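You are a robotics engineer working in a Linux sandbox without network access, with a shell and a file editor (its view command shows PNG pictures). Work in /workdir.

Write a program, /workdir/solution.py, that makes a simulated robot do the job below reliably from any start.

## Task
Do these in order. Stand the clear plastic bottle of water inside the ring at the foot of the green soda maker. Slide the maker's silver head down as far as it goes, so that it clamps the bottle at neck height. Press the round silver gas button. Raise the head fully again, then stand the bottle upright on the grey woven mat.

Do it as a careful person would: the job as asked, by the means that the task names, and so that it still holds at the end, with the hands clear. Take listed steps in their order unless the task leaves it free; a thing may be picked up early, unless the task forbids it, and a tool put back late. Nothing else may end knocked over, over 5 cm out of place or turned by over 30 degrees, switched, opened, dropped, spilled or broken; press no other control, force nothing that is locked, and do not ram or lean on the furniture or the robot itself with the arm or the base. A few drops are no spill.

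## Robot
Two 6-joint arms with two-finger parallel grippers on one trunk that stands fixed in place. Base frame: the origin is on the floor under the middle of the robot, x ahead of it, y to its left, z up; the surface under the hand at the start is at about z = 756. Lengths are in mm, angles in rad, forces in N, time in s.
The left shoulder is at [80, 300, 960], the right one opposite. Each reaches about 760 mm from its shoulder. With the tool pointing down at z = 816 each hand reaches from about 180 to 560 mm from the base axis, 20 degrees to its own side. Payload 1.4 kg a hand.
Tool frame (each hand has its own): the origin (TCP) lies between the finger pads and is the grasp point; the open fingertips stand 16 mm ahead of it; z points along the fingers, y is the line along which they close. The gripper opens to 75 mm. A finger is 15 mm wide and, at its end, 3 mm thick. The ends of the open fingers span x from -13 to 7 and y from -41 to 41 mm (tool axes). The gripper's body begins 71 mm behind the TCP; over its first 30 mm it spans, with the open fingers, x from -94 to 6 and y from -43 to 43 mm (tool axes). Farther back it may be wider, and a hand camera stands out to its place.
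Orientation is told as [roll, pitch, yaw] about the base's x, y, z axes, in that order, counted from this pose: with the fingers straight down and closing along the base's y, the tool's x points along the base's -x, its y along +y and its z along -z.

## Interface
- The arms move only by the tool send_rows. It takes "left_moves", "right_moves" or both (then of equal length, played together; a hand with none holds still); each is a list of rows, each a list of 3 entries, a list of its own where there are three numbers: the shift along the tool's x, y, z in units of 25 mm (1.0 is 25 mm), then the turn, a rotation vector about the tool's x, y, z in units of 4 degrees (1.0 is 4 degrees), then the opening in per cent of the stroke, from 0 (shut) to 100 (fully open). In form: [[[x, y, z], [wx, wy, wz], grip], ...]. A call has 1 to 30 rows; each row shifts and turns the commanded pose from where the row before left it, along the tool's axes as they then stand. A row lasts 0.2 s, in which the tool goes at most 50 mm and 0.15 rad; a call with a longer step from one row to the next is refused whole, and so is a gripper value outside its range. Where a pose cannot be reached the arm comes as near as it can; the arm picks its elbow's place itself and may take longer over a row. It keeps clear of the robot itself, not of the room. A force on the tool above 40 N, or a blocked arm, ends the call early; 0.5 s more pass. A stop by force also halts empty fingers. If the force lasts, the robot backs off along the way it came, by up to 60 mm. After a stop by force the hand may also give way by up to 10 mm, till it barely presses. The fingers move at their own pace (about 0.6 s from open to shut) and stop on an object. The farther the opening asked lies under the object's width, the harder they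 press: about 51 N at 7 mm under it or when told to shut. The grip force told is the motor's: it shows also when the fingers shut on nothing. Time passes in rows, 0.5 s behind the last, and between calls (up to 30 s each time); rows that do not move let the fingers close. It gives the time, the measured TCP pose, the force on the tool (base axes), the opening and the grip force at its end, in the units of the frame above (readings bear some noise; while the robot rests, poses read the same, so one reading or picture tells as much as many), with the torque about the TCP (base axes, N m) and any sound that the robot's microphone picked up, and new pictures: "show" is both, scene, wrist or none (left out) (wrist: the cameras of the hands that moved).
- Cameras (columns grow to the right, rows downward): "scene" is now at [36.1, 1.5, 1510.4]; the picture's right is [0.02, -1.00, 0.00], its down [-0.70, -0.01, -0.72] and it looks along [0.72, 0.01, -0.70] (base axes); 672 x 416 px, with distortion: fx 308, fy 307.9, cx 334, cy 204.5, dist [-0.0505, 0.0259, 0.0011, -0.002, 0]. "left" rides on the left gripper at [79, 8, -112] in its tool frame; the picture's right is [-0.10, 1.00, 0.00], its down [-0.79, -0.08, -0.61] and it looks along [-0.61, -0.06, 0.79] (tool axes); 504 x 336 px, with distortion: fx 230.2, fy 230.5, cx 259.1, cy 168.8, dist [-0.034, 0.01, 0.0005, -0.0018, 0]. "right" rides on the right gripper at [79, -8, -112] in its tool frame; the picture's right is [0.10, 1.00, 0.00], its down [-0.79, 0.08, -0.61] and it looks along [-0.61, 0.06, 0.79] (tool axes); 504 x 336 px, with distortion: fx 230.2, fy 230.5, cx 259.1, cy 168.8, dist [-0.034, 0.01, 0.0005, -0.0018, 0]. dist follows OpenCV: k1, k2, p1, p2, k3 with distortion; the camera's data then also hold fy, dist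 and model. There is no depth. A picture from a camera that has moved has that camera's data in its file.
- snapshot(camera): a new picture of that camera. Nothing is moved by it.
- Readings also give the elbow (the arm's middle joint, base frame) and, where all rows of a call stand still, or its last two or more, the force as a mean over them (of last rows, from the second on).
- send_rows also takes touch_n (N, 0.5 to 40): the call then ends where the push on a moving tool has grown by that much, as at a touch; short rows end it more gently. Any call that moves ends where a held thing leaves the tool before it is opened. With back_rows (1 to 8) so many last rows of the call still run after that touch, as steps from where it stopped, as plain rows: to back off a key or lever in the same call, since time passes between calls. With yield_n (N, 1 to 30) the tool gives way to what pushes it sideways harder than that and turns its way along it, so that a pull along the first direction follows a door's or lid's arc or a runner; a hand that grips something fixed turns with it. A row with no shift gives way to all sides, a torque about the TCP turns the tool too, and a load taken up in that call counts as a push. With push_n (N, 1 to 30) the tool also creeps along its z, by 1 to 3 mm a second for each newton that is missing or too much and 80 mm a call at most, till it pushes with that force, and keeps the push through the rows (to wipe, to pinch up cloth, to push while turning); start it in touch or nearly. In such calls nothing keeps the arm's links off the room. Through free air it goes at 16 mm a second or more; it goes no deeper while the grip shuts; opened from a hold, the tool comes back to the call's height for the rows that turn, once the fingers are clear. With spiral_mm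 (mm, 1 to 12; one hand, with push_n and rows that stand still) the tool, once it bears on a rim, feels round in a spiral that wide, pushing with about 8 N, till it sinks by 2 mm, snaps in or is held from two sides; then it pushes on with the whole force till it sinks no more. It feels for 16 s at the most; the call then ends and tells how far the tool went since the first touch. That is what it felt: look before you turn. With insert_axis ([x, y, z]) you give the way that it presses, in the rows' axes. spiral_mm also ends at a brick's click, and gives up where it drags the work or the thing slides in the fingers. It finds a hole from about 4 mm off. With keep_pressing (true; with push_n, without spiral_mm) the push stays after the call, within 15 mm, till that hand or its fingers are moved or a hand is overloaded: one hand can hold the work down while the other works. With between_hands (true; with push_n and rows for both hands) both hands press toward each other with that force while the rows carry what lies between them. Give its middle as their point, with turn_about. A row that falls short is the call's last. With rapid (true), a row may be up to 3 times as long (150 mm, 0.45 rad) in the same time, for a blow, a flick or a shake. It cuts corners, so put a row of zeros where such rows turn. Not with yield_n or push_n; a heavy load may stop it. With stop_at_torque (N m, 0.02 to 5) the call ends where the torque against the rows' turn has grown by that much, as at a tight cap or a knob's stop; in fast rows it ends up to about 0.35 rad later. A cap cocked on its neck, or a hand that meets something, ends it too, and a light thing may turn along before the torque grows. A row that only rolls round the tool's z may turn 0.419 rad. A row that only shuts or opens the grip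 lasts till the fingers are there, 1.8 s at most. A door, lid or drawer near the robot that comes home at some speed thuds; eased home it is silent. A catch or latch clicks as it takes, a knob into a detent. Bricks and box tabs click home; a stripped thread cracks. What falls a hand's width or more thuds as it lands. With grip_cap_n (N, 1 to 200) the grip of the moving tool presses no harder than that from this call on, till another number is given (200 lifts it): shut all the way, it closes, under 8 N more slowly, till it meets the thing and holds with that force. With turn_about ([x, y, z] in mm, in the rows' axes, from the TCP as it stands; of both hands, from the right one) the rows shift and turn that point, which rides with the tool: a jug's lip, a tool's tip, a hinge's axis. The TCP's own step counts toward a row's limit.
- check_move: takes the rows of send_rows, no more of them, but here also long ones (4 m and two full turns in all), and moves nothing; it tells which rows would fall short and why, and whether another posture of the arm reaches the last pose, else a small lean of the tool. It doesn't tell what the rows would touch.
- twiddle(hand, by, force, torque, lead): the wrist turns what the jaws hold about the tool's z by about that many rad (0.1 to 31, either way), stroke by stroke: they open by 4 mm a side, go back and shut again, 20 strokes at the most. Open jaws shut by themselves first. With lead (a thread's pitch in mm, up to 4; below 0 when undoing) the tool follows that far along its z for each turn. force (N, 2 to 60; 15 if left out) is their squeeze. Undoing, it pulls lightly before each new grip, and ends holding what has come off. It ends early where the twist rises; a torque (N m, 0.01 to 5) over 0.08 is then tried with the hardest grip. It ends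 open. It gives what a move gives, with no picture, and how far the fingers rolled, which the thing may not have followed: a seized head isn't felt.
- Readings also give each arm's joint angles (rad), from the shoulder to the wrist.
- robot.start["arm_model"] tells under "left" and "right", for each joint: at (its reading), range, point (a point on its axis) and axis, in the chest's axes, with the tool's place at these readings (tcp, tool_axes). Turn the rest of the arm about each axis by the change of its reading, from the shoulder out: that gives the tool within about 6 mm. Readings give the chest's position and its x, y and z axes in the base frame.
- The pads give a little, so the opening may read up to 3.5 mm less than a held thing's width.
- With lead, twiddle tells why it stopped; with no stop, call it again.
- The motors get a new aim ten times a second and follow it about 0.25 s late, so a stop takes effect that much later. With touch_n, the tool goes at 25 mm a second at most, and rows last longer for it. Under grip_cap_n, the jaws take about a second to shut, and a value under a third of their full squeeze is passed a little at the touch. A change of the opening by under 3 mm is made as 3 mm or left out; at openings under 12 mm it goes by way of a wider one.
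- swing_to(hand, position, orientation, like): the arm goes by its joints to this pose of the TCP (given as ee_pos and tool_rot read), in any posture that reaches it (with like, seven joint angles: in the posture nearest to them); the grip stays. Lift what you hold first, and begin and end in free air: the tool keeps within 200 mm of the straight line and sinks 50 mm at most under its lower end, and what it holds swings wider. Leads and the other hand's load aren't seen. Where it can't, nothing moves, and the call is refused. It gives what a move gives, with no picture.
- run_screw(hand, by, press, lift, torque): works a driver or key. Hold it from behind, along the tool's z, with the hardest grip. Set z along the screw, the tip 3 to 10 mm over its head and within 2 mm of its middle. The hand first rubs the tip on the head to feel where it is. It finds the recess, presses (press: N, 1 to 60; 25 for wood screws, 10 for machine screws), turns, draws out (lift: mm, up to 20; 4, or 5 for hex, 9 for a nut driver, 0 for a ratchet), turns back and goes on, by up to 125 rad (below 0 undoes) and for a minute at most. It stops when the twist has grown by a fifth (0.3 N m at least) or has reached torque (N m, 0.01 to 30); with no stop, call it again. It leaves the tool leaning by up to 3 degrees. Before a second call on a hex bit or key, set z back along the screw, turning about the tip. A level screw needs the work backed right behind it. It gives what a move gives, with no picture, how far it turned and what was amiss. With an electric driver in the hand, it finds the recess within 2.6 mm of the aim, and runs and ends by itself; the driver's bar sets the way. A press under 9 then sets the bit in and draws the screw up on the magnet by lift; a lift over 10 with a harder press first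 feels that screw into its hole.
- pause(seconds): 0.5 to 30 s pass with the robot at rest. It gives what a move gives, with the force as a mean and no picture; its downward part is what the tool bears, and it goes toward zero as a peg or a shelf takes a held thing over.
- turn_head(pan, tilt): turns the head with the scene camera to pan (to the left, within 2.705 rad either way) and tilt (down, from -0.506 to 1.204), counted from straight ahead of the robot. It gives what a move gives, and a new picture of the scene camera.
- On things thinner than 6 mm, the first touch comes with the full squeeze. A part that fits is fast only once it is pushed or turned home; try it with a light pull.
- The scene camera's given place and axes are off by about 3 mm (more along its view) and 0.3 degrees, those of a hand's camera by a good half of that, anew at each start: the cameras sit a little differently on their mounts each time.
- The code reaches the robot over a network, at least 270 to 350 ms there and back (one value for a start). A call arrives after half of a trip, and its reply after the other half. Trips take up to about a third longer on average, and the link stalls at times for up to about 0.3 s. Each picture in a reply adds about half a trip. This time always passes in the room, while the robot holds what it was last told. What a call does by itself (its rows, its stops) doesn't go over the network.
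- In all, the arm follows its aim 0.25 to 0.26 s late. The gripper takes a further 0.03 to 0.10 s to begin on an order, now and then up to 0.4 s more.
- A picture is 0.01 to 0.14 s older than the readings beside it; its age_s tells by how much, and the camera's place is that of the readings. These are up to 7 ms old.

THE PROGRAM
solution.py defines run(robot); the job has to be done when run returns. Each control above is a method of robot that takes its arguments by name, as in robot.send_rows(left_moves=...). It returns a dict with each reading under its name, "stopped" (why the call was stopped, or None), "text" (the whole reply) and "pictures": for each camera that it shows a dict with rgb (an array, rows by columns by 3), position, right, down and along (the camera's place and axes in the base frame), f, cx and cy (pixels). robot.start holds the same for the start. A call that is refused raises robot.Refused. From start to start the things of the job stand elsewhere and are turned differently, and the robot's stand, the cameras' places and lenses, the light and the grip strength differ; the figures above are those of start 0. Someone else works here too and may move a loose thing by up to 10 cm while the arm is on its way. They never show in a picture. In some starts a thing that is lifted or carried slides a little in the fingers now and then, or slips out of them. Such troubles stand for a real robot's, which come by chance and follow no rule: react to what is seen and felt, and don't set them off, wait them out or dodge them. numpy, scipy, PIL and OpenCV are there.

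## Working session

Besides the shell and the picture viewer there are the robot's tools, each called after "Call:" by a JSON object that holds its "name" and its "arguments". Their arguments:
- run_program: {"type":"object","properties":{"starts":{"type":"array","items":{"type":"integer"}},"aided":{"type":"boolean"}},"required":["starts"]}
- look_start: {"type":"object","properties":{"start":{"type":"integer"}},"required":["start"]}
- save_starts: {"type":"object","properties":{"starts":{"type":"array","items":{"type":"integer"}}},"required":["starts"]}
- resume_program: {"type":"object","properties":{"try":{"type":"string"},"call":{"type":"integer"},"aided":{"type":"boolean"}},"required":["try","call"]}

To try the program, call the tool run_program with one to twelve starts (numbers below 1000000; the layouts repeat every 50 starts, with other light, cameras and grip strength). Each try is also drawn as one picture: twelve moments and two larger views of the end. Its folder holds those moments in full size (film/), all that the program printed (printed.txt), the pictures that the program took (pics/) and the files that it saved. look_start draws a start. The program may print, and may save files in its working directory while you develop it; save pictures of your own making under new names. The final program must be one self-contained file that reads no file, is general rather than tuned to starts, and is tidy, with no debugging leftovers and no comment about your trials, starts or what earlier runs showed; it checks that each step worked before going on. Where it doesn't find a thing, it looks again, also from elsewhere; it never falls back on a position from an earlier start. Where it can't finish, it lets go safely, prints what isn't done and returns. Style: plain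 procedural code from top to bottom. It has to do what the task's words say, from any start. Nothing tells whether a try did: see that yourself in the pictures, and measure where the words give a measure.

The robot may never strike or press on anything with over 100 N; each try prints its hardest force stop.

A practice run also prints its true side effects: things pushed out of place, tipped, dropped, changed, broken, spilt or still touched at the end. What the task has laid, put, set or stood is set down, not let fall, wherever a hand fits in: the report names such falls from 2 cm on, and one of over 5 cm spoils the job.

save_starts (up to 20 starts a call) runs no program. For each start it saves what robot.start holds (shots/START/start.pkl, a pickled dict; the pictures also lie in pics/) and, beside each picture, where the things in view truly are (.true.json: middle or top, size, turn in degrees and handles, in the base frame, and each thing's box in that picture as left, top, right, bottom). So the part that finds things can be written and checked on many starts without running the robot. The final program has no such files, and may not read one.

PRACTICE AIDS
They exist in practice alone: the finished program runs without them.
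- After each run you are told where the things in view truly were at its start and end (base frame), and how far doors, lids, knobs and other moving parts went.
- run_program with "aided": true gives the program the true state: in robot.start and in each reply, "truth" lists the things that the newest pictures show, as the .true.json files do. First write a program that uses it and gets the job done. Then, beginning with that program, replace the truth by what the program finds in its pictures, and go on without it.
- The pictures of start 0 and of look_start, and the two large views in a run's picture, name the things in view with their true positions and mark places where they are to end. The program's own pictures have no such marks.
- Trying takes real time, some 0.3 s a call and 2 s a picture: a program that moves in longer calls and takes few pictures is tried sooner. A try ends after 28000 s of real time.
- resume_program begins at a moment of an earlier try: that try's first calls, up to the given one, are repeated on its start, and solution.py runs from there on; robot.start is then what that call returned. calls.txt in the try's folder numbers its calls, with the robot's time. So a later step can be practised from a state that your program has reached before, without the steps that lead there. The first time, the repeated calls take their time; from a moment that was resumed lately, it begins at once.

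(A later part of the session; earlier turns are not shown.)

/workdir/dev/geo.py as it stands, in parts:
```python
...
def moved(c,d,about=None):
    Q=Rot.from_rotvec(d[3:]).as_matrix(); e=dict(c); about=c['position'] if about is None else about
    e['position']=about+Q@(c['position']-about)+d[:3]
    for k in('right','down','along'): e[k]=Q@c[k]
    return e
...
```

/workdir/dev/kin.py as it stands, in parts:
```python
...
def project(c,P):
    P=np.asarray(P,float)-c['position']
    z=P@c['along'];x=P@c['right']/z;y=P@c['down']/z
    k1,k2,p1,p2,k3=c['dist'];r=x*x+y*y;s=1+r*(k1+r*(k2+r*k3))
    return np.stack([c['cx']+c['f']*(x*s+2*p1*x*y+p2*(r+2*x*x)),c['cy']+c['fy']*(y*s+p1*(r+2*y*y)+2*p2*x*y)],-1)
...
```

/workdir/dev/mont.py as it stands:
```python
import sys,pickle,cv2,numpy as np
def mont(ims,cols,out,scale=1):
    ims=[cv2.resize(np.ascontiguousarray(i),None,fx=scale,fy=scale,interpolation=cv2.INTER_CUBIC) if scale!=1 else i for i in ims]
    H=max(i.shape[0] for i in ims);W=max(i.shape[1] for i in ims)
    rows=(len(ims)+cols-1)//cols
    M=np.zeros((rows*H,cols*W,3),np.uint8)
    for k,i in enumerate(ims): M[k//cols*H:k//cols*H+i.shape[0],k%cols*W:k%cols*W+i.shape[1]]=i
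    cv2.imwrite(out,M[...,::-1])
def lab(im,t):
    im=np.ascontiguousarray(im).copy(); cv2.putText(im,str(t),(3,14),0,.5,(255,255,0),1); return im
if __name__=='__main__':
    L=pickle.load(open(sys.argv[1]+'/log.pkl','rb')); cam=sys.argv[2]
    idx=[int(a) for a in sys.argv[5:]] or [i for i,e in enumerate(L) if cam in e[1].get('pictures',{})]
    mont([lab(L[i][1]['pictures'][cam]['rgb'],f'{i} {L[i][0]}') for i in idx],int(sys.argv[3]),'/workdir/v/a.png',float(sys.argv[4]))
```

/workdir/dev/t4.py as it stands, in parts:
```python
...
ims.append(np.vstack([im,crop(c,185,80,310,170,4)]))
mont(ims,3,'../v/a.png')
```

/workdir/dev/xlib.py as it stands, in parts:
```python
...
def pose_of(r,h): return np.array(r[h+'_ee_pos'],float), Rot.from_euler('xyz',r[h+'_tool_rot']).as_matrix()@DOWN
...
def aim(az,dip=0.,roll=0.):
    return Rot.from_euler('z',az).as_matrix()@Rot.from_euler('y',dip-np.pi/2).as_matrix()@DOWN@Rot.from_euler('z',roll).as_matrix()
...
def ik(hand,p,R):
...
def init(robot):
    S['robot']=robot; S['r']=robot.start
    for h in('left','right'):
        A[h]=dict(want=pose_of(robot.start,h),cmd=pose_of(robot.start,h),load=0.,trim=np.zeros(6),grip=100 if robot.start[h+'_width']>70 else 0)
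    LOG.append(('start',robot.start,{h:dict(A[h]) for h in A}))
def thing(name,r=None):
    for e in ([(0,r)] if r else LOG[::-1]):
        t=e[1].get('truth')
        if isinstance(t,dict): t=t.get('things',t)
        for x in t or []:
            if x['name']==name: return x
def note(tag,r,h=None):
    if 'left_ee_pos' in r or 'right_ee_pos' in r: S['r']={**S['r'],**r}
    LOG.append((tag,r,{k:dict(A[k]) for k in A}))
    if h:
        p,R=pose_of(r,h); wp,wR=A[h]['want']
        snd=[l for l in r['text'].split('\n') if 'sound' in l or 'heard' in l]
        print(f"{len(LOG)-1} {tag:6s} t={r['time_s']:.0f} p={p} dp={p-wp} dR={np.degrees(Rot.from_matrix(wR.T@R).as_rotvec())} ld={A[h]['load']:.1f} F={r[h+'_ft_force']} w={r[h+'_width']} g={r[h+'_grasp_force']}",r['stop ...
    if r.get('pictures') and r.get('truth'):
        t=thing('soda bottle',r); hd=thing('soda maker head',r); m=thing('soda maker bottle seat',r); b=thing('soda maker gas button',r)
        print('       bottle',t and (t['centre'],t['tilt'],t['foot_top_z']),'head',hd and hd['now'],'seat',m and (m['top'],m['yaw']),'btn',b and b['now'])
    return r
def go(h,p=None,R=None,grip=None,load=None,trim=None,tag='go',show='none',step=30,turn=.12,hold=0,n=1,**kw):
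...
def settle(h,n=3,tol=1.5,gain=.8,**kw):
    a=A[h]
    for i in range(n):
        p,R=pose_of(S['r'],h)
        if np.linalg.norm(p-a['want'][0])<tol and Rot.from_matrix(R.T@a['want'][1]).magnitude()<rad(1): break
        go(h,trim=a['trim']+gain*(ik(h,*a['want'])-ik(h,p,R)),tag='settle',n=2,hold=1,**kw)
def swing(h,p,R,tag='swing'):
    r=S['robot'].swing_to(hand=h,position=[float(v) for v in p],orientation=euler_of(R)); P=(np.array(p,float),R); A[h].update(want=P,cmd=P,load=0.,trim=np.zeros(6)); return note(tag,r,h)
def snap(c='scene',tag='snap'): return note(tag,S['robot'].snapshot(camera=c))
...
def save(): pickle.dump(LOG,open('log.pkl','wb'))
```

Call:
{"name": "run_program", "arguments": {"starts": [0]}}

```text
start 0: the program ran to its end; ended at 89 s after 35 calls; force stops 0; side effects: none; picture: runs/008_start0/film.png
truly, at the start (base frame, mm): soda bottle middle [468.0, -289.0, 869.0], turned 89.0 degrees; soda maker bottle seat top [512.0, -70.0, 777.0], turned -90.0 degrees; soda maker head middle [525.0, -70.0, 1084.0], slid to 0.8 (shut 0.0, open 58.0); soda maker gas button middle [630.0, -70.0, 1151.0], slid to -0.0 (shut 0.0, open 3.0); woven table mat middle [505.0, 260.0, 758.0], its own corners [[665.0, 502.0, 758.0], [334.0, 488.0, 760.0], [351.0, 27.0, 758.0], [682.0, 41.0, 759.0]], 100% lying open; soda maker middle [565.0, -70.0, 952.0], turned -90.0 degrees
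truly, at the end (base frame, mm): soda bottle middle [468.0, -289.0, 869.0], turned 89.0 degrees; soda maker bottle seat top [512.0, -70.0, 777.0], turned -90.0 degrees; soda maker head middle [525.0, -70.0, 1084.0], slid to 0.8 (shut 0.0, open 58.0); soda maker gas button middle [630.0, -70.0, 1151.0], slid to -0.0 (shut 0.0, open 3.0); woven table mat middle [505.0, 260.0, 758.0], its own corners [[665.0, 502.0, 758.0], [334.0, 488.0, 760.0], [351.0, 27.0, 758.0], [682.0, 41.0, 759.0]], 100% lying open; soda maker middle [565.0, -70.0, 952.0], turned -90.0 degrees
truly, parts that move: soda maker head slides from 0 (shut) to 58 (open) mm: 0.8 at the start, 0.8 to 0.8 on the way, 0.8 at the end; soda maker gas button slides from 0 (shut) to 3 (open) mm: -0 at the start, -0 to -0 on the way, -0 at the end
965.7] dp=[-0.4  0.8 -1.1] dR=[0.  0.3 0. ] ld=0.0 F=[2.8, 0.2, -1.1] w=75.0 g=0.0  
2 lift   t=3 p=[ 302.6 -301.8 1047.7] dp=[ 0.6  0.5 -0.6] dR=[0.2 0.1 0. ] ld=0.0 F=[-0.1, -1.1, 1.0] w=75.0 g=0.1  
4 go     t=7 p=[ 379.6 -249.9 1247.2] dp=[-0.4  0.1 -2.8] dR=[0.1 0.2 0.4] ld=0.0 F=[-1.0, 0.9, -0.2] w=75.0 g=0.1  
5 go     t=11 p=[ 291.    56.5 1269.4] dp=[ 1.  -3.5 -0.6] dR=[0.2 0.  0.3] ld=0.0 F=[-2.5, -2.0, -3.3] w=42.9 g=0.0  
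7 go     t=16 p=[ 288.7   60.3 1271.5] dp=[-1.3  0.3  1.5] dR=[-0.   0.1 -0.3] ld=0.0 F=[0.5, 0.9, 0.5] w=42.9 g=0.0  
9 go     t=24 p=[ 292.    60.5 1269.3] dp=[ 2.   0.5 -0.7] dR=[-0.3 -0.2  0.4] ld=0.0 F=[2.6, 0.6, 2.1] w=42.9 g=0.1  
11 go     t=30 p=[ 287.    59.  1273.5] dp=[-3.  -1.   3.5] dR=[-0.  -0.3 -0.6] ld=0.0 F=[-0.4, 0.4, -0.2] w=42.9 g=0.1  
13 go     t=34 p=[ 291.9   59.8 1268. ] dp=[ 1.9 -0.2 -2. ] dR=[-0.2  0.1  0.6] ld=0.0 F=[2.0, 0.6, 1.0] w=42.9 g=0.1  
15 go     t=38 p=[ 287.9   58.8 1269.8] dp=[-2.1 -1.2 -0.2] dR=[ 0.2 -0.1 -0.4] ld=0.0 F=[-1.4, -0.6, -1.0] w=75.0 g=0.0  
17 go     t=43 p=[ 288.    59.7 1273.3] dp=[-2.  -0.3  3.3] dR=[-0.2 -0.2 -0.9] ld=0.0 F=[1.2, 1.2, 2.2] w=75.0 g=0.1  
19 go     t=50 p=[ 291.6   60.3 1267.7] dp=[ 1.6  0.3 -2.3] dR=[-0.5 -0.4  0.8] ld=0.0 F=[2.5, 0.8, 2.2] w=75.0 g=0.1  
21 go     t=56 p=[ 287.6   58.4 1272.4] dp=[-2.4 -1.6  2.4] dR=[ 0.  -0.2 -0.7] ld=0.0 F=[-1.9, -1.2, -0.7] w=75.0 g=0.1  
23 go     t=61 p=[ 290.7   60.2 1268.5] dp=[ 0.7  0.2 -1.5] dR=[-0.3  0.   0.4] ld=0.0 F=[1.6, 1.3, 2.4] w=75.0 g=0.1  
25 go     t=65 p=[ 288.1   59.3 1269. ] dp=[-1.9 -0.7 -1. ] dR=[-0.   0.1 -0.3] ld=0.0 F=[-2.4, -1.1, -3.6] w=0.0 g=33.5  
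27 go     t=70 p=[ 288.3   60.2 1271.9] dp=[-1.7  0.2  1.9] dR=[-0.   0.2 -0.7] ld=0.0 F=[0.3, 1.1, 1.4] w=0.0 g=32.9  
29 go     t=77 p=[ 291.8   60.1 1268.9] dp=[ 1.8  0.1 -1.1] dR=[-0.2 -0.3  0.5] ld=0.0 F=[2.9, 1.9, 2.6] w=0.0 g=32.7  
31 go     t=83 p=[ 287.5   58.7 1273.9] dp=[-2.5 -1.3  3.9] dR=[-0.3 -0.1 -0.9] ld=0.0 F=[-1.4, 1.4, 1.5] w=0.0 g=32.4  
33 go     t=88 p=[ 291.5   60.5 1268.1] dp=[ 1.5  0.5 -1.9] dR=[-0.3 -0.   0.3] ld=0.0 F=[0.7, 0.5, 0.4] w=0.0 g=32.7  
{'stopped': None, 'text': 'right hand would fall short: row 1, 2 (row 1: the arm would meet the other arm; short by 296.0 mm and 0.0 rad; another posture of the arm reaches the last pose)', 'right hand would fall short': 'row 1, 2 (row 1: the arm would meet the other arm; short by 296.0 mm and 0.0 rad; another posture of the arm reaches the last pose)', 'pictures': {}}
```

```bash
cd /workdir; cat > dev/t6.py <<'E'
from geo import *
from mont import *
L=pickle.load(open('../runs/008_start0/log.pkl','rb'))
ims=[]
def rect(i,plane,off,sc=4):
    c=L[i][1]['pictures']['scene']; p,R=pose_of(L[i-1][1],'right')
    zz,aa=np.meshgrid(np.arange(30,-150,-1/sc),np.arange(-110,100,1/sc) if plane=='y' else np.arange(-80,80,1/sc))
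    P=np.stack([aa,np.full_like(aa,off),zz] if plane=='y' else [np.full_like(aa,off),aa,zz],-1)
    uv=project(c,p+P@R.T).astype(np.float32); im=cv2.remap(c['rgb'],uv[...,0],uv[...,1],cv2.INTER_CUBIC)
    im=np.clip((im/255.)**.6*255,0,255).astype(np.uint8); ov=im.copy()
    a0=-110 if plane=='y' else -80
    for z in range(20,-150,-20): cv2.line(ov,((30-z)*sc,0),((30-z)*sc,im.shape[0]),(0,255,255),1); cv2.putText(ov,str(z),((30-z)*sc,30),0,.4,(255,255,0))
    for a in range(-100,100,20): cv2.line(ov,(0,(a-a0)*sc),(im.shape[1],(a-a0)*sc),(0,255,255),1); cv2.putText(ov,str(a),(0,(a-a0)*sc),0,.4,(255,255,0))
    print(i,R.T@(c['position']-p))
    return lab(cv2.addWeighted(ov,.5,im,.5,0),f'{i} {plane}={off}')
for i in (6,8,10,12,14): c=L[i][1]['pictures']['scene']; p,R=pose_of(L[i-1][1],'right'); print(i,R.T@(c['position']-p))
ims=[rect(12,'y',-25),rect(14,'y',25),rect(12,'x',-40),rect(14,'x',-40)]
mont(ims,2,'../v/a.png')
E
cd dev; python3 t6.py
```

```text
6 [-240.99274066  255.64711824  -65.89832991]
8 [251.13154631 241.67253744 -68.04624233]
10 [-257.43744554 -240.4755012   -69.03582372]
12 [  4.55661878 345.78941576 -67.25338039]
14 [-352.87626291   12.12497919  -68.44930937]
12 [  4.55661878 345.78941576 -67.25338039]
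14 [-352.87626291   12.12497919  -68.44930937]
12 [  4.55661878 345.78941576 -67.25338039]
14 [-352.87626291   12.12497919  -68.44930937]
```

```bash
cd /workdir/dev; sed -i "s/^ims=\[rect.*/ims=[rect(12,'y',22),rect(32,'y',5),rect(14,'x',-45),rect(24,'x',-45)]/; /^for i in (6/d" t6.py; python3 t6.py
```

```text
12 [  4.55661878 345.78941576 -67.25338039]
32 [  3.70314797 346.25725136 -65.00924991]
14 [-352.87626291   12.12497919  -68.44930937]
24 [-351.77863573   10.33707192  -68.54477652]
```

View /workdir/v/a.png

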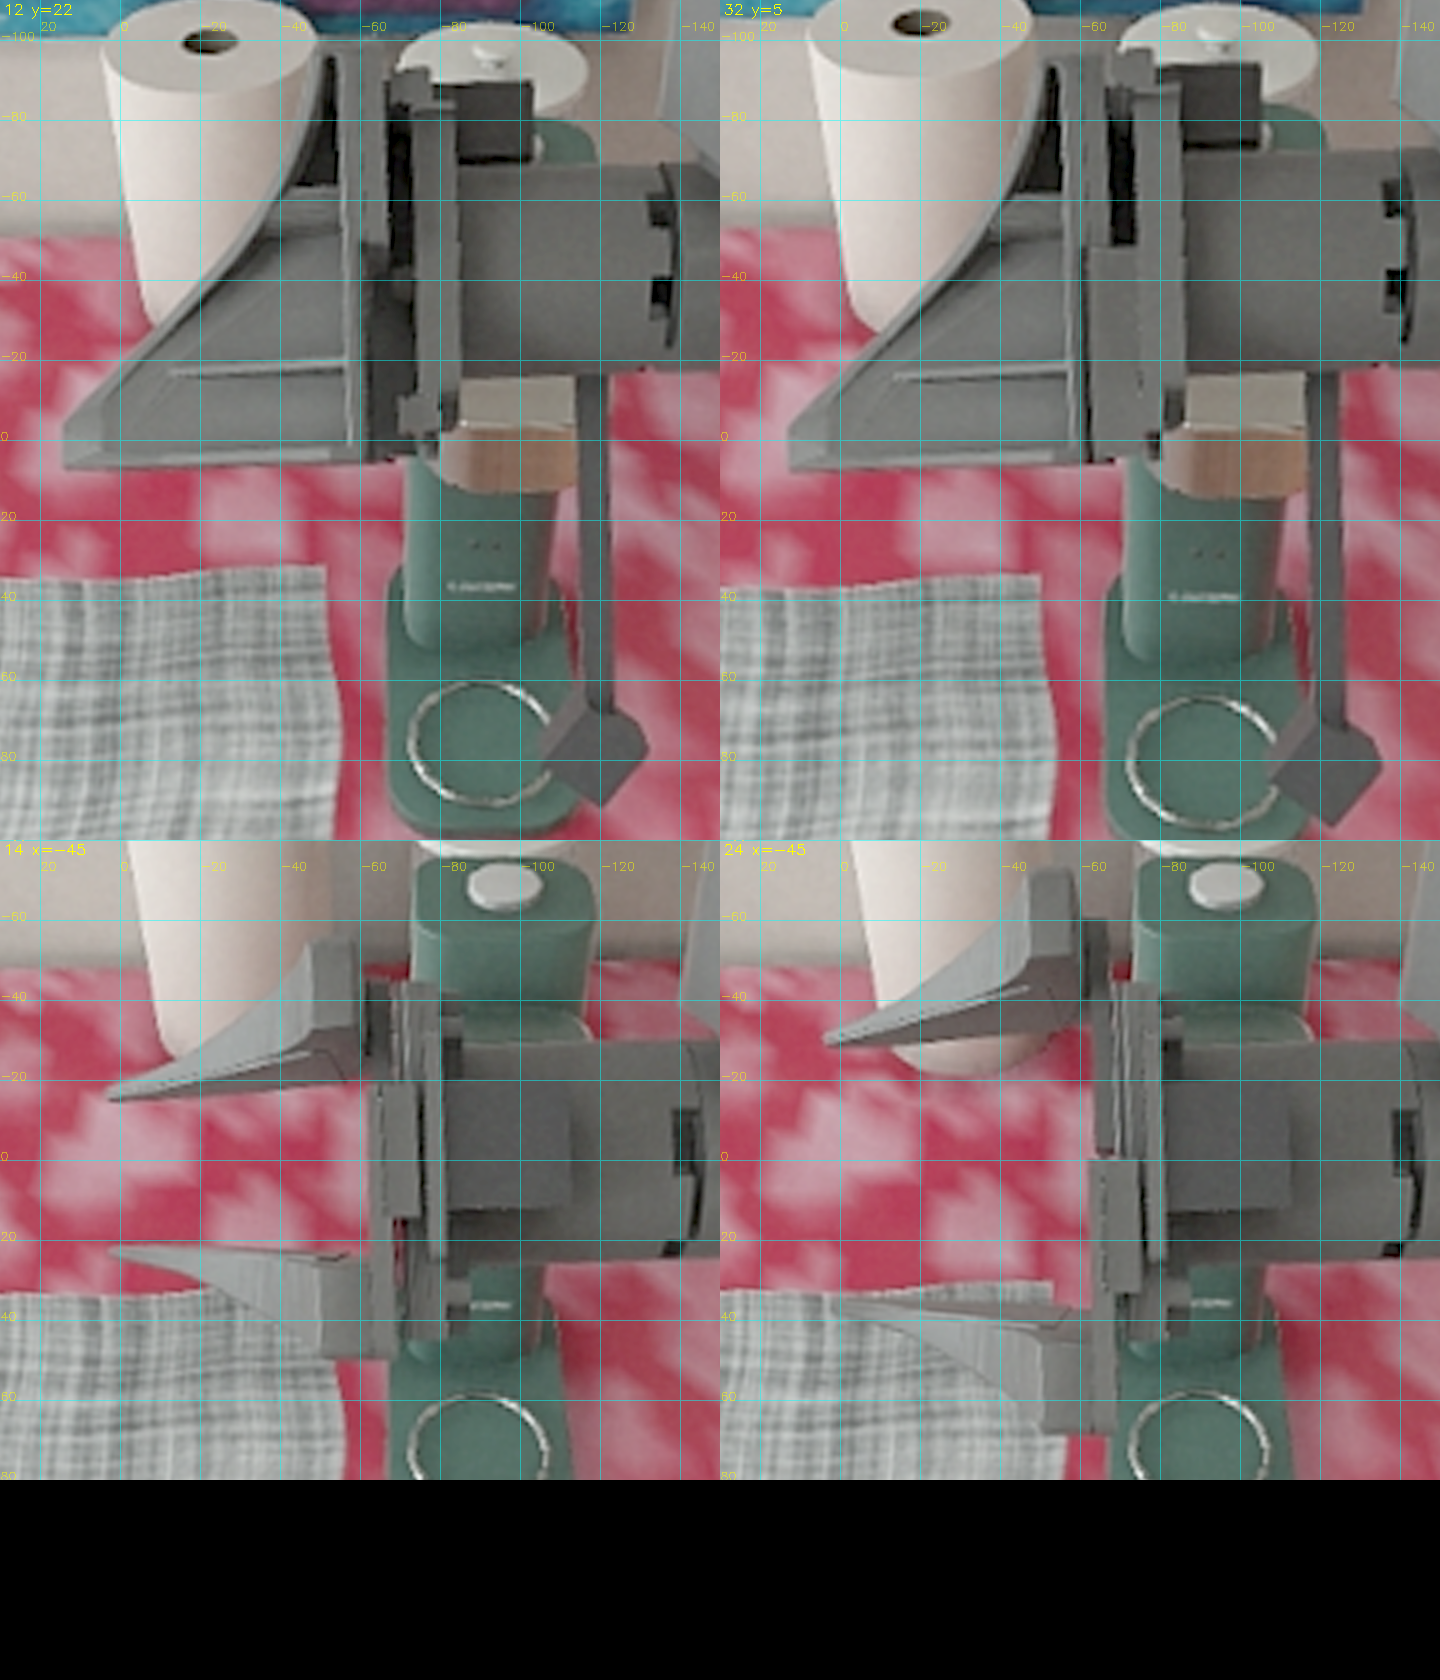

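```bash
cd /workdir; tail -3 runs/007_start0/calls.txt | cut -c1-150; cat > dev/x5.py <<'E'
def run(robot):
    init(robot)
    try:
        h='right'; snap()
        seat=np.array(thing('soda maker bottle seat')['top']); btn=np.array(thing('soda maker gas button')['centre'])
        R=aim(rad(35),rad(12))
        swing(h,[420,-170,1020],aim(rad(45),0))
        go(h,[430,-150,1150],R,grip=0)
        go(h,[seat[0]+5,seat[1],1135],R,hold=1); settle(h); snap()
        go(h,[seat[0]+5,seat[1],1115],R,step=8,hold=1,show='scene')
        for k in range(14):
            z=pose_of(S['r'],h)[0][2]
            go(h,[seat[0]+5,seat[1],z-6],load=-1.5*(k+1),n=3,hold=2,show='scene',tag='push')
            if thing('soda maker head')['now']>57.5 and k>7: break
        go(h,[seat[0]+5,seat[1],1090],load=0,hold=2,show='scene')
        go(h,[seat[0]+5,seat[1],1200],hold=2,show='scene')
        go(h,[btn[0],btn[1],1180],hold=2,show='both'); settle(h)
        go(h,[btn[0],btn[1],1162],step=6,hold=2,show='both')
        for k in range(8):
            r=go(h,[btn[0],btn[1],1160],load=-2*(k+1),n=3,hold=2,show='scene',tag='btn')
            if thing('soda maker gas button')['now']>2.5: print(r['text']); break
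        go(h,[btn[0],btn[1],1190],load=0,hold=2,show='scene')
        go(h,[430,-150,1190],hold=2,show='scene')
    finally: save()
E
cat dev/xlib.py dev/x5.py > solution.py
```

```text
41 77.9 s send_rows
42 79.9 s send_rows
43 83.0 s send_rows
```

Call:
{"name": "resume_program", "arguments": {"try": "runs/007_start0", "call": 43, "aided": true}}

```text
start 0: the program ran to its end; ended at 148 s after 30 calls; force stops 0; side effects: none; picture: runs/009_start0/film.png
truly, at the start (base frame, mm): soda bottle middle [468.0, -289.0, 869.0], turned 89.0 degrees; soda maker bottle seat top [512.0, -70.0, 777.0], turned -90.0 degrees; soda maker head middle [525.0, -70.0, 1084.0], slid to 0.8 (shut 0.0, open 58.0); soda maker gas button middle [630.0, -70.0, 1151.0], slid to -0.0 (shut 0.0, open 3.0); woven table mat middle [505.0, 260.0, 758.0], its own corners [[665.0, 502.0, 758.0], [334.0, 488.0, 760.0], [351.0, 27.0, 758.0], [682.0, 41.0, 759.0]], 100% lying open; soda maker middle [565.0, -70.0, 952.0], turned -90.0 degrees
truly, at the end (base frame, mm): soda bottle middle [515.0, -55.0, 890.0], turned 87.0 degrees; soda maker bottle seat top [517.0, -50.0, 777.0], turned -97.0 degrees; soda maker head middle [530.0, -52.0, 1026.0], slid to 58.0 (shut 0.0, open 58.0); soda maker gas button middle [634.0, -65.0, 1151.0], slid to -0.0 (shut 0.0, open 3.0); woven table mat middle [505.0, 260.0, 758.0], its own corners [[665.0, 502.0, 758.0], [334.0, 488.0, 760.0], [351.0, 27.0, 758.0], [682.0, 41.0, 759.0]], 100% lying open; soda maker middle [570.0, -57.0, 952.0], turned -97.0 degrees
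truly, parts that move: soda maker head slides from 0 (shut) to 58 (open) mm: 0.8 at the start, 0.7 to 58 on the way, 58 at the end; soda maker gas button slides from 0 (shut) to 3 (open) mm: -0 at the start, -0 to 3 on the way, -0 at the end
eat ([512.0, -63.0, 777.0], -92.0) btn -0.0
23 go     t=134 p=[ 612.8  -53.7 1165.6] dp=[-17.2  14.3 -14.4] dR=[-3.6  3.9  1.6] ld=0.0 F=[-11.3, -1.2, -2.9] w=0.0 g=38.1  
       bottle ([510.0, -67.0, 890.0], 1, [777.0, 1003.0]) head 58.0 seat ([512.0, -63.0, 777.0], -92.0) btn None
24 settle t=136 p=[ 618.8  -54.9 1166.9] dp=[-11.2  13.1 -13.1] dR=[-3.2  3.1  1.5] ld=0.0 F=[-11.9, 0.0, -2.8] w=0.0 g=38.9  
25 settle t=138 p=[ 648.1  -89.5 1187.9] dp=[ 18.1 -21.5   7.9] dR=[ 4.8 -2.6 -1.2] ld=0.0 F=[-6.1, -0.5, -2.4] w=0.0 g=38.8  
26 settle t=139 p=[ 639.5  -76.5 1178. ] dp=[ 9.5 -8.5 -2. ] dR=[ 2.  -0.6 -0.7] ld=0.0 F=[6.1, 1.6, 4.7] w=0.0 g=38.6  
27 go     t=141 p=[ 641.7  -75.6 1170.8] dp=[11.7 -7.6  8.8] dR=[ 2.1 -2.5 -1.3] ld=0.0 F=[4.8, 1.5, 4.4] w=0.0 g=39.2  
       bottle ([515.0, -55.0, 890.0], 0, [777.0, 1003.0]) head 58.0 seat ([517.0, -50.0, 777.0], -97.0) btn 0.3
28 btn    t=143 p=[ 642.3  -75.7 1167.1] dp=[12.3 -7.7  7.1] dR=[ 2.2 -2.6 -1.4] ld=-2.0 F=[5.1, 2.0, 5.0] w=0.0 g=38.4  ['heard: click']
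       bottle ([515.0, -55.0, 890.0], 0, [777.0, 1003.0]) head 58.0 seat ([517.0, -50.0, 777.0], -97.0) btn 3.0
time_s: 143.1
left_ee_pos: [397.5, 297.5, 885.4]
left_tool_rot: [-0.007, -0.004, -0.009]
left_ft_force: [0.0, 0.1, 0.2]
left_mean force: [-0.17, 0.34, -0.18]
left_torque: [0.0, 0.0, -0.02]
left_width: 75.0
left_grasp_force: 0.1
left_joint angles: [0.005, 0.466, 0.0, 1.627, 1.045, 1.564, -0.003]
left_elbow: [198.9, 298.9, 1196.0]
right_ee_pos: [642.3, -75.7, 1167.1]
right_tool_rot: [-0.216, -1.44, 0.812]
right_ft_force: [5.1, 2.0, 5.0]
right_mean force: [4.96, 1.05, 5.45]
right_torque: [0.04, 0.09, -0.02]
right_width: 0.0
right_grasp_force: 38.4
right_joint angles: [0.295, 0.513, 0.0, 1.093, 0.099, 1.274, -0.068]
right_elbow: [202.8, -256.9, 1189.9]
right joints allow a turn about the tool's z of: [2.094, -1.92]
chest position: [0.1, 0.1, 960.1]
chest axes: [[1.0, 0.0, 0.0001], [0.0, 1.0, 0.0], [-0.0001, 0.0, 1.0]]
head pan, tilt: [-0.25, 0.949]
heard: click
stops so far: 6
29 go     t=145 p=[ 639.2  -75.2 1187.5] dp=[ 9.2 -7.2 -2.5] dR=[ 2.  -0.6 -0.8] ld=0.0 F=[-4.6, -2.0, -4.2] w=0.0 g=38.8  
       bottle ([515.0, -55.0, 890.0], 0, [777.0, 1003.0]) head 58.0 seat ([517.0, -50.0, 777.0], -97.0) btn -0.0
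30 go     t=148 p=[ 442.1 -150.9 1197.1] dp=[12.1 -0.9  7.1] dR=[ 1.7 -1.  -0.7] ld=0.0 F=[1.5, 1.2, 2.6] w=0.0 g=38.9  
       bottle ([515.0, -55.0, 890.0], 0, [777.0, 1003.0]) head 58.0 seat ([517.0, -50.0, 777.0], -97.0) btn -0.0
```

```bash
cd /workdir; grep -v "^[a-z]" runs/009_start0/printed.txt | head -44 | sed 's/bottle.*head/head/' | paste -sd' ' | sed 's/ \([0-9]* [a-z]* *t=\)/\n\1/g; s/  */ /g' | cut -c1-210; python3 - <<'E'
import sys; sys.path.insert(0,'dev')
from mont import *
L=pickle.load(open('runs/009_start0/log.pkl','rb'))
P=lambda i,c='scene':L[i][1]['pictures'][c]['rgb']
ims=[lab(P(i)[10:250,220:460],i) for i in (21,23,28)]+[lab(P(i,'right')[::-1,::-1][:,70:440],i) for i in (23,27)]+[lab(P(30)[10:250,220:460],30)]
ims=[cv2.resize(i,(500,480),interpolation=cv2.INTER_CUBIC) for i in ims]
mont(ims,3,'v/a.png',1)
E
```

```text
 head 0.7 seat ([512.0, -63.0, 777.0], -92.0) btn -0.0
2 swing t=85 p=[ 421.8 -168.8 1021. ] dp=[1.8 1.2 1. ] dR=[0.2 0.1 0.1] ld=0.0 F=[5.3, 1.1, -2.1] w=75.0 g=0.0 
3 go t=87 p=[ 428.8 -150.1 1150.2] dp=[-1.2 -0.1 0.2] dR=[-0.3 -0.3 0.2] ld=0.0 F=[-3.7, -1.3, -4.5] w=0.0 g=38.3 
4 go t=89 p=[ 514.4 -66. 1131.8] dp=[-2.6 -3. -3.2] dR=[-0.4 0.4 -0.1] ld=0.0 F=[-3.3, -2.9, -2.6] w=0.0 g=39.4 
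5 settle t=91 p=[ 517.3 -62.8 1136.9] dp=[0.3 0.2 1.9] dR=[ 0.4 -0.2 -0.1] ld=0.0 F=[-2.2, -1.0, -1.5] w=0.0 g=38.9 
6 settle t=92 p=[ 516.8 -61.8 1137. ] dp=[-0.2 1.2 2. ] dR=[-0.2 -0.3 0.1] ld=0.0 F=[-0.1, -1.1, -0.1] w=0.0 g=38.7 
7 settle t=94 p=[ 517.3 -64.2 1135.7] dp=[ 0.3 -1.2 0.7] dR=[0.4 0.1 0.1] ld=0.0 F=[-0.3, 0.5, 0.7] w=0.0 g=39.2 head 0.7 seat ([512.0, -63.0, 777.0], -92.0) btn -0.0
9 go t=96 p=[ 518.8 -62.5 1124.5] dp=[1.8 0.5 9.5] dR=[ 0.3 -0.9 -0.1] ld=0.0 F=[0.3, 0.5, 2.3] w=0.0 g=38.5 head 0.7 seat ([512.0, -63.0, 777.0], -92.0) btn -0.0
10 push t=98 p=[ 518.7 -61.5 1124. ] dp=[1.7 1.5 5.5] dR=[ 0.3 -1.1 -0.1] ld=-1.5 F=[-3.2, -1.4, -0.1] w=0.0 g=38.5 head 0.7 seat ([512.0, -63.0, 777.0], -92.0) btn -0.0
11 push t=100 p=[ 518.6 -61.6 1123.1] dp=[1.6 1.4 5.1] dR=[ 0.3 -0.9 0. ] ld=-3.0 F=[-1.3, -0.8, 2.6] w=0.0 g=38.8 head 0.8 seat ([512.0, -63.0, 777.0], -92.0) btn -0.0
12 push t=102 p=[ 518.7 -61.1 1122.4] dp=[1.7 1.9 5.3] dR=[ 0.2 -1. -0. ] ld=-4.5 F=[-1.1, -0.6, 4.0] w=0.0 g=39.1 head 0.8 seat ([512.0, -63.0, 777.0], -92.0) btn -0.0
13 push t=104 p=[ 519.1 -61.2 1121.7] dp=[2.1 1.8 5.3] dR=[-0. -1.2 -0. ] ld=-6.0 F=[-2.1, -0.8, 5.3] w=0.0 g=38.4 head 0.8 seat ([512.0, -63.0, 777.0], -92.0) btn -0.0
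14 push t=106 p=[ 519.3 -61. 1120.7] dp=[2.3 2. 5. ] dR=[ 0.3 -1.3 -0. ] ld=-7.5 F=[-1.0, -0.2, 7.0] w=0.0 g=38.6 head 0.9 seat ([512.0, -63.0, 777.0], -92.0) btn -0.0
15 push t=109 p=[ 521.4 -60.3 1128.7] dp=[ 4.4 2.7 14. ] dR=[ 0.2 -3.3 -0.4] ld=-9.0 F=[0.4, 0.3, 0.1] w=0.0 g=38.3 stopped in row 5 (right hand): the arm was blocked (hand on something outside); the commanded 
16 push t=112 p=[ 518.8 -60.8 1128.7] dp=[1.8 2.2 6. ] dR=[-0.1 -1.7 -0.3] ld=-10.5 F=[0.6, 0.9, 0.4] w=0.0 g=38.7 stopped in row 9 (right hand): the arm was blocked (hand on something outside); the commanded p
17 push t=116 p=[ 517.7 -61.1 1131.8] dp=[0.7 1.9 9.1] dR=[-0.1 -2.6 -0.4] ld=-12.0 F=[-1.0, -0.1, 1.1] w=0.0 g=38.4 stopped in row 10 (right hand): the arm was blocked (hand on something outside); the commande
18 push t=120 p=[ 513.8 -62.3 1127.6] dp=[-3.2 0.7 1.8] dR=[-0.2 -0.6 -0.2] ld=-13.5 F=[-1.5, -0.4, 0.7] w=0.0 g=38.7 stopped in row 11 (right hand): the arm was blocked (hand on something outside); the command
19 push t=124 p=[ 512.5 -62.6 1089.1] dp=[ -4.5 0.4 -32.5] dR=[-0.4 5.1 1.1] ld=-15.0 F=[-0.2, -0.2, 0.1] w=0.0 g=38.7 stopped in row 12 (right hand): the arm was blocked (hand on something outside); the comman
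20 push t=128 p=[ 513.6 -63.2 1072.8] dp=[ -3.4 -0.2 -10.3] dR=[-0.6 1. 0.1] ld=-16.5 F=[-1.3, -0.2, 1.5] w=0.0 g=38.1 stopped in row 13 (right hand): the arm was blocked (hand on something outside); the comman
21 go t=130 p=[ 512. -65.2 1073. ] dp=[ -5. -2.2 -17. ] dR=[-0. 3.3 0.7] ld=0.0 F=[-2.8, -0.7, -2.3] w=0.0 g=38.2 head 58.0 seat ([512.0, -63.0, 777.0], -92.0) btn -0.0
22 go t=132 p=[ 517.4 -62.3 1188.3] dp=[ 0.4 0.7 -11.7] dR=[0. 2.7 0.6] ld=0.0 F=[-2.9, -1.8, -2.8] w=0.0 g=38.6 head 58.0 seat ([512.0, -63.0, 777.0], -92.0) btn -0.0
23 go t=134 p=[ 612.8 -53.7 1165.6] dp=[-17.2 14.3 -14.4] dR=[-3.6 3.9 1.6] ld=0.0 F=[-11.3, -1.2, -2.9] w=0.0 g=38.1 head 58.0 seat ([512.0, -63.0, 777.0], -92.0) btn None
24 settle t=136 p=[ 618.8 -54.9 1166.9] dp=[-11.2 13.1 -13.1] dR=[-3.2 3.1 1.5] ld=0.0 F=[-11.9, 0.0, -2.8] w=0.0 g=38.9 
25 settle t=138 p=[ 648.1 -89.5 1187.9] dp=[ 18.1 -21.5 7.9] dR=[ 4.8 -2.6 -1.2] ld=0.0 F=[-6.1, -0.5, -2.4] w=0.0 g=38.8 
26 settle t=139 p=[ 639.5 -76.5 1178. ] dp=[ 9.5 -8.5 -2. ] dR=[ 2. -0.6 -0.7] ld=0.0 F=[6.1, 1.6, 4.7] w=0.0 g=38.6 
27 go t=141 p=[ 641.7 -75.6 1170.8] dp=[11.7 -7.6 8.8] dR=[ 2.1 -2.5 -1.3] ld=0.0 F=[4.8, 1.5, 4.4] w=0.0 g=39.2 head 58.0 seat ([517.0, -50.0, 777.0], -97.0) btn 0.3
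28 btn t=143 p=[ 642.3 -75.7 1167.1] dp=[12.3 -7.7 7.1] dR=[ 2.2 -2.6 -1.4] ld=-2.0 F=[5.1, 2.0, 5.0] w=0.0 g=38.4 ['heard: click']
```

View /workdir/v/a.png

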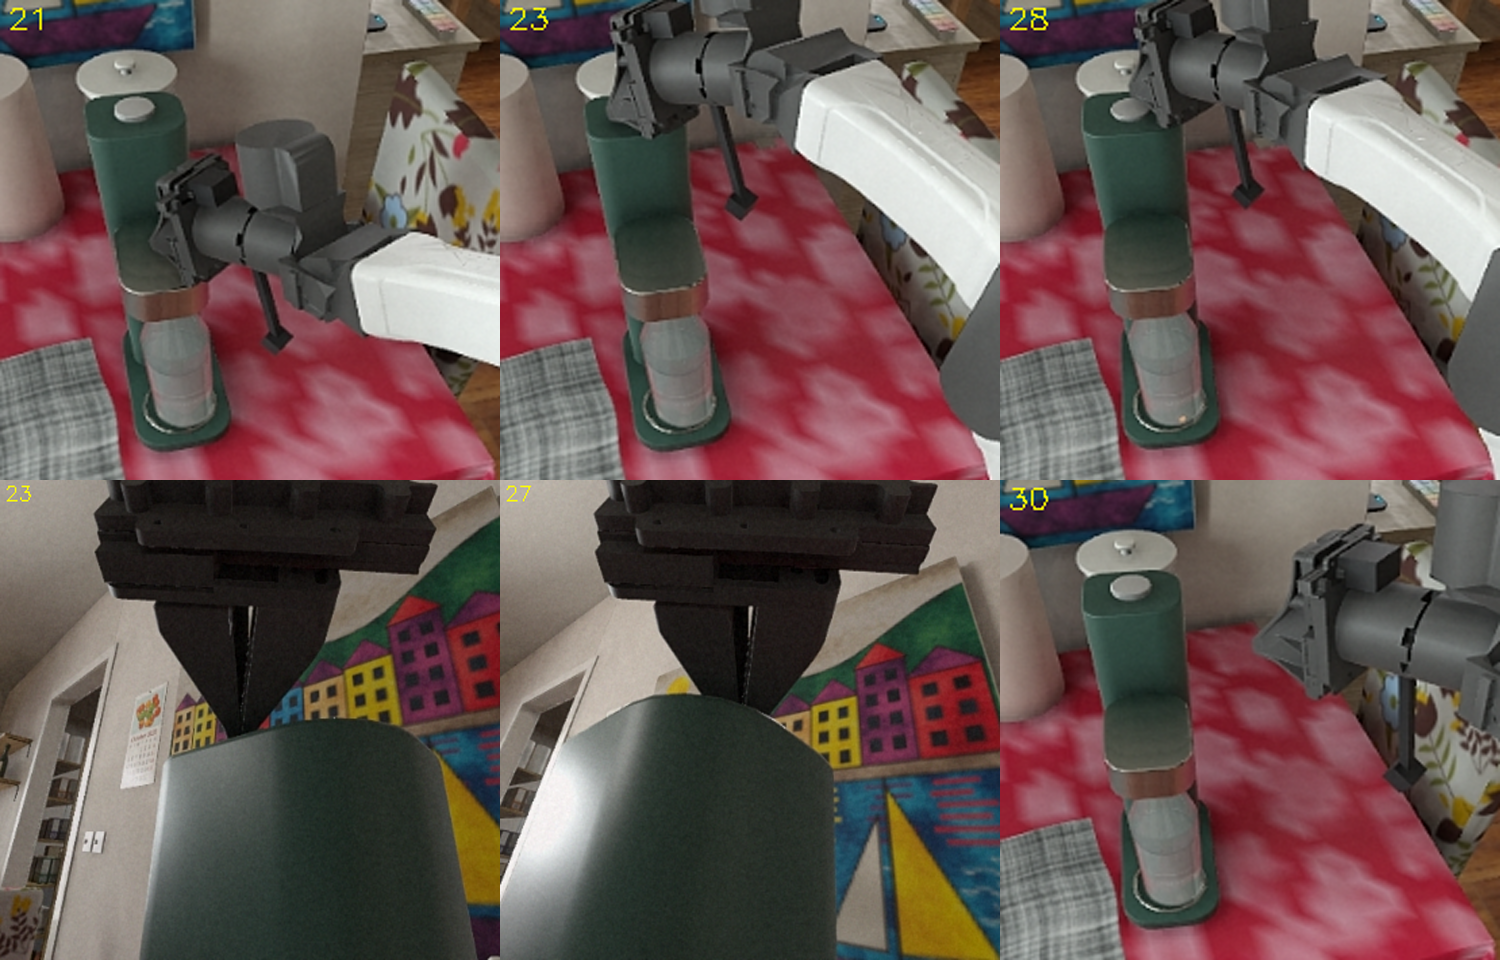

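```bash
cd /workdir; python3 - <<'E'
import sys,pickle; sys.path.insert(0,'dev')
from xlib import *
L=pickle.load(open('runs/009_start0/log.pkl','rb'))
print(L[15][1]['stopped']); print(L[15][1].keys())
for i in range(9,22):
    t,r,a=L[i]; a=a['right']; p,R=pose_of(r,'right'); hd=[x['now'] for x in r['truth'] if x['name']=='soda maker head']
    print(i,hd,a['cmd'][0]-p,np.degrees(ik('right',*a['cmd'])-ik('right',p,R)),r.get('right_mean force'),(r['stopped'] or '')[:18],(r['stopped'] or '')[85:])
E
```

```text
stopped in row 5 (right hand): the arm was blocked (hand on something outside); the commanded pose is now the measured one
dict_keys(['stopped', 'text', 'time_s', 'left_ee_pos', 'left_tool_rot', 'left_ft_force', 'left_mean force', 'left_torque', 'left_width', 'left_grasp_force', 'left_joint angles', 'left_elbow', 'right_ee_pos', 'right_tool_rot', 'right_ft_force', 'right_mean force', 'right_torque', 'right_width', 'right_grasp_force', 'right_joint angles', 'right_elbow', "right joints allow a turn about the tool's z of", 'chest position', 'chest axes', 'head pan, tilt', 'stops so far', 'stopped in row 5 (right hand)', 'truth', 'pictures'])
9 [0.7] [  0.2   0.8 -10.1] [ 0.1  0.5  0.8 -0.4  0.   0.1] None  
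10 [0.7] [ -2.1  -1.4 -21.6] [-0.1  1.   0.3  2.7  0.1  0. ] [-3.77, -1.97, -0.51]  
11 [0.8] [ -4.8  -2.8 -36.5] [-0.1  1.5  0.9  4.1  0.1 -0.1] [-1.31, -0.74, 2.91]  
12 [0.8] [ -8.4  -5.  -51.8] [-0.1  2.   1.5  6.  -0.1 -0. ] [-0.96, -0.3, 4.31]  
13 [0.8] [-12.8  -6.8 -66.6] [ 0.   2.5  1.9  8.1 -0.5 -0. ] [-1.73, -0.25, 5.8]  
14 [0.9] [-17.5  -9.2 -80.7] [-0.1  3.   2.2 10.2 -0.  -0.1] [-1.33, -0.66, 7.29]  
15 [0.9] [ -24.7  -12.4 -103.9] [-0.   3.7  2.8 13.6 -0.4  0. ] [-1.74, -0.8, 7.21] stopped in row 5 ( ommanded pose is now the measured one
16 [1.0] [ -27.2  -14.4 -112.1] [-0.1  3.6  3.5 14.4 -0.3  0. ] [0.73, -0.18, 9.69] stopped in row 9 ( ommanded pose is now the measured one
17 [1.0] [ -31.   -16.2 -130.7] [-0.1  4.6  3.4 17.5 -0.3 -0.1] [1.44, 1.1, 12.39] stopped in row 10  commanded pose is now the measured one
18 [1.1] [ -31.1  -16.5 -139.8] [-0.2  5.4  3.8 17.3 -0.2  0.1] [0.63, 0.68, 13.38] stopped in row 11  commanded pose is now the measured one
19 [42.6] [ -36.5  -19.1 -119.6] [-0.2  4.3  3.7 15.6 -0.2 -0. ] [-0.18, 0.23, 12.12] stopped in row 12  commanded pose is now the measured one
20 [58.0] [ -54.4  -26.6 -146.3] [ 0.   5.8  4.1 20.  -1.   0.1] [-1.12, -0.71, 14.91] stopped in row 13  commanded pose is now the measured one
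21 [58.0] [ 5.   2.2 17. ] [-0.1 -0.1 -0.7 -2.5  0.2 -0. ] [-2.33, -0.79, -2.45]  
```

```bash
cd /workdir; sed -i "s/r\['stopped'\] or '',snd or '')/(r['stopped'] or '')[:60],snd or '',r.get(h+'_mean force',''))/; s/ F={r\[h+'_ft_force'\]} w={r\[h+'_width'\]} g={r\[h+'_grasp_force'\]}/ F={r[h+'_ft_force']} w={r[h+'_width']}/" dev/xlib.py; cat > dev/x6.py <<'E'
def run(robot):
    init(robot)
    try:
        h='right'; snap()
        s=thing('soda maker bottle seat'); seat=np.array(s['top']); yaw=rad(s['yaw']+90)
        swing(h,[430,-150,1150],aim(rad(35),rad(12)))
        go(h,[seat[0]+5,seat[1],1080],hold=1,grip=0)
        go(h,[seat[0]+5,seat[1],1066],step=8,hold=1,show='scene')
        go(h,load=-25,n=28,hold=0,show='scene',tag='push')
        swing(h,[seat[0]+5,seat[1],1120],aim(rad(35),rad(12)))
        az=yaw+rad(45); R=aim(az,rad(-3),rad(90)); z=aim(az)[:,2]; l=-aim(az)[:,1]
        P=seat+37*l+4*z; P[2]=1004-10+37.5+6
        go(h,P-110*z+[0,0,60],grip=100)
        go(h,P-100*z,R,hold=1); settle(h); go(h,show='both')
        go(h,P,step=12,hold=1); settle(h); go(h,show='both')
        go(h,P+[0,0,12],step=4,hold=1,show='both')
        for k in range(12):
            zz=pose_of(S['r'],h)[0][2]
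            r=go(h,[P[0],P[1],zz+4],load=2*(k+1),n=3,hold=0,show='scene',tag='raise')
            if r['stopped'] or thing('soda maker head')['now']<1 or thing('soda maker bottle seat')['top'][2]>790: break
        go(h,load=0,hold=1,show='both')
    finally: save()
E
cat dev/xlib.py dev/x6.py > solution.py
```

```text
(no output)
```

Call:
{"name": "resume_program", "arguments": {"try": "runs/009_start0", "call": 73, "aided": true}}

```text
start 0: the program ran to its end; ended at 193 s after 22 calls; force stops 0; side effects: none; picture: runs/010_start0/film.png
truly, at the start (base frame, mm): soda bottle middle [468.0, -289.0, 869.0], turned 89.0 degrees; soda maker bottle seat top [512.0, -70.0, 777.0], turned -90.0 degrees; soda maker head middle [525.0, -70.0, 1084.0], slid to 0.8 (shut 0.0, open 58.0); soda maker gas button middle [630.0, -70.0, 1151.0], slid to -0.0 (shut 0.0, open 3.0); woven table mat middle [505.0, 260.0, 758.0], its own corners [[665.0, 502.0, 758.0], [334.0, 488.0, 760.0], [351.0, 27.0, 758.0], [682.0, 41.0, 759.0]], 100% lying open; soda maker middle [565.0, -70.0, 952.0], turned -90.0 degrees
truly, at the end (base frame, mm): soda bottle middle [515.0, -55.0, 890.0], turned 87.0 degrees; soda maker bottle seat top [517.0, -50.0, 777.0], turned -97.0 degrees; soda maker head middle [530.0, -52.0, 1027.0], slid to 57.9 (shut 0.0, open 58.0); soda maker gas button middle [634.0, -65.0, 1151.0], slid to -0.0 (shut 0.0, open 3.0); woven table mat middle [505.0, 260.0, 758.0], its own corners [[665.0, 502.0, 758.0], [334.0, 488.0, 760.0], [351.0, 27.0, 758.0], [682.0, 41.0, 759.0]], 100% lying open; soda maker middle [570.0, -57.0, 952.0], turned -97.0 degrees; filter jug lid middle [995.0, -95.0, 1013.0], turned 20.0 degrees
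truly, parts that move: soda maker head slides from 0 (shut) to 58 (open) mm: 0.8 at the start, 0.7 to 58 on the way, 57.9 at the end; soda maker gas button slides from 0 (shut) to 3 (open) mm: -0 at the start, -0 to 3 on the way, -0 at the end
90.0], 0, [777.0, 1003.0]) head 58.0 seat ([517.0, -50.0, 777.0], -97.0) btn -0.0
12 go     t=176 p=[ 540.1  -78.2 1036.1] dp=[-2.8 -1.5 -1.4] dR=[ 0.2 -0.   0.8] ld=0.0 F=[-2.7, -0.7, 1.6] w=75.0   
13 settle t=177 p=[ 543.1  -77.6 1037.1] dp=[ 0.2 -0.9 -0.4] dR=[ 0.2 -0.   0.3] ld=0.0 F=[-3.6, -1.7, 0.7] w=75.0   
14 go     t=178 p=[ 543.1  -77.5 1037.2] dp=[ 0.2 -0.8 -0.3] dR=[ 0.2 -0.   0.3] ld=0.0 F=[-4.2, -2.7, 0.8] w=75.0   [-3.62, -1.62, 0.75]
       bottle ([515.0, -55.0, 890.0], 0, [777.0, 1003.0]) head 58.0 seat ([517.0, -50.0, 777.0], -97.0) btn -0.0
15 go     t=180 p=[ 544.8  -77.  1036.8] dp=[  1.9  -0.3 -12.7] dR=[1.4 0.1 0.9] ld=0.0 F=[1.1, -0.3, -2.1] w=75.0   
       bottle ([515.0, -55.0, 890.0], 0, [777.0, 1003.0]) head 58.0 seat ([517.0, -50.0, 777.0], -97.0) btn -0.0
16 raise  t=182 p=[ 544.7  -77.5 1048.8] dp=[ 1.8 -0.8  8. ] dR=[-1.4 -0.3 -0.5] ld=2.0 F=[-0.9, 0.2, 0.3] w=75.0   
       bottle ([515.0, -55.0, 890.0], 0, [777.0, 1003.0]) head 58.0 seat ([517.0, -50.0, 777.0], -97.0) btn -0.0
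17 raise  t=184 p=[ 545.2  -77.3 1051. ] dp=[ 2.3 -0.6 -1.8] dR=[-0.6 -0.4 -0.3] ld=4.0 F=[-0.1, -0.8, -4.4] w=75.0   
       bottle ([515.0, -55.0, 890.0], 0, [777.0, 1003.0]) head 58.0 seat ([517.0, -50.0, 777.0], -97.0) btn -0.0
18 raise  t=186 p=[ 546.2  -77.6 1052.1] dp=[ 3.3 -0.9 -2.9] dR=[-0.3 -0.5 -0.1] ld=6.0 F=[0.9, -0.9, -9.2] w=75.0   
       bottle ([515.0, -55.0, 890.0], 0, [777.0, 1003.0]) head 58.0 seat ([517.0, -50.0, 777.0], -97.0) btn -0.0
19 raise  t=187 p=[ 546.   -77.4 1052.9] dp=[ 3.1 -0.7 -3.2] dR=[ 0.1 -0.5 -0. ] ld=8.0 F=[1.6, 1.1, -8.5] w=75.0   
       bottle ([515.0, -55.0, 890.0], 0, [777.0, 1003.0]) head 58.0 seat ([517.0, -50.0, 777.0], -97.0) btn -0.0
20 raise  t=189 p=[ 546.1  -77.5 1053.9] dp=[ 3.2 -0.8 -3. ] dR=[ 0.1 -0.6 -0.1] ld=10.0 F=[1.4, 0.3, -10.9] w=75.0   
       bottle ([515.0, -55.0, 890.0], 0, [777.0, 1003.0]) head 57.9 seat ([517.0, -50.0, 777.0], -97.0) btn -0.0
21 raise  t=191 p=[ 546.4  -77.3 1042.1] dp=[  3.5  -0.6 -15.8] dR=[ 2.6 -0.7  0.4] ld=12.0 F=[-1.1, 0.5, 0.3] w=75.0 stopped in row 3 (right hand): the arm was blocked (hand on   
       bottle ([515.0, -55.0, 890.0], 0, [777.0, 1003.0]) head 57.9 seat ([517.0, -50.0, 777.0], -97.0) btn -0.0
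22 go     t=193 p=[ 546.3  -77.2 1047.4] dp=[-0.1  0.1  5.3] dR=[-1.2  0.  -0.5] ld=0.0 F=[-0.6, 0.2, -0.7] w=75.0   [-0.03, -0.23, -0.4]
       bottle ([515.0, -55.0, 890.0], 0, [777.0, 1003.0]) head 57.9 seat ([517.0, -50.0, 777.0], -97.0) btn -0.0
```

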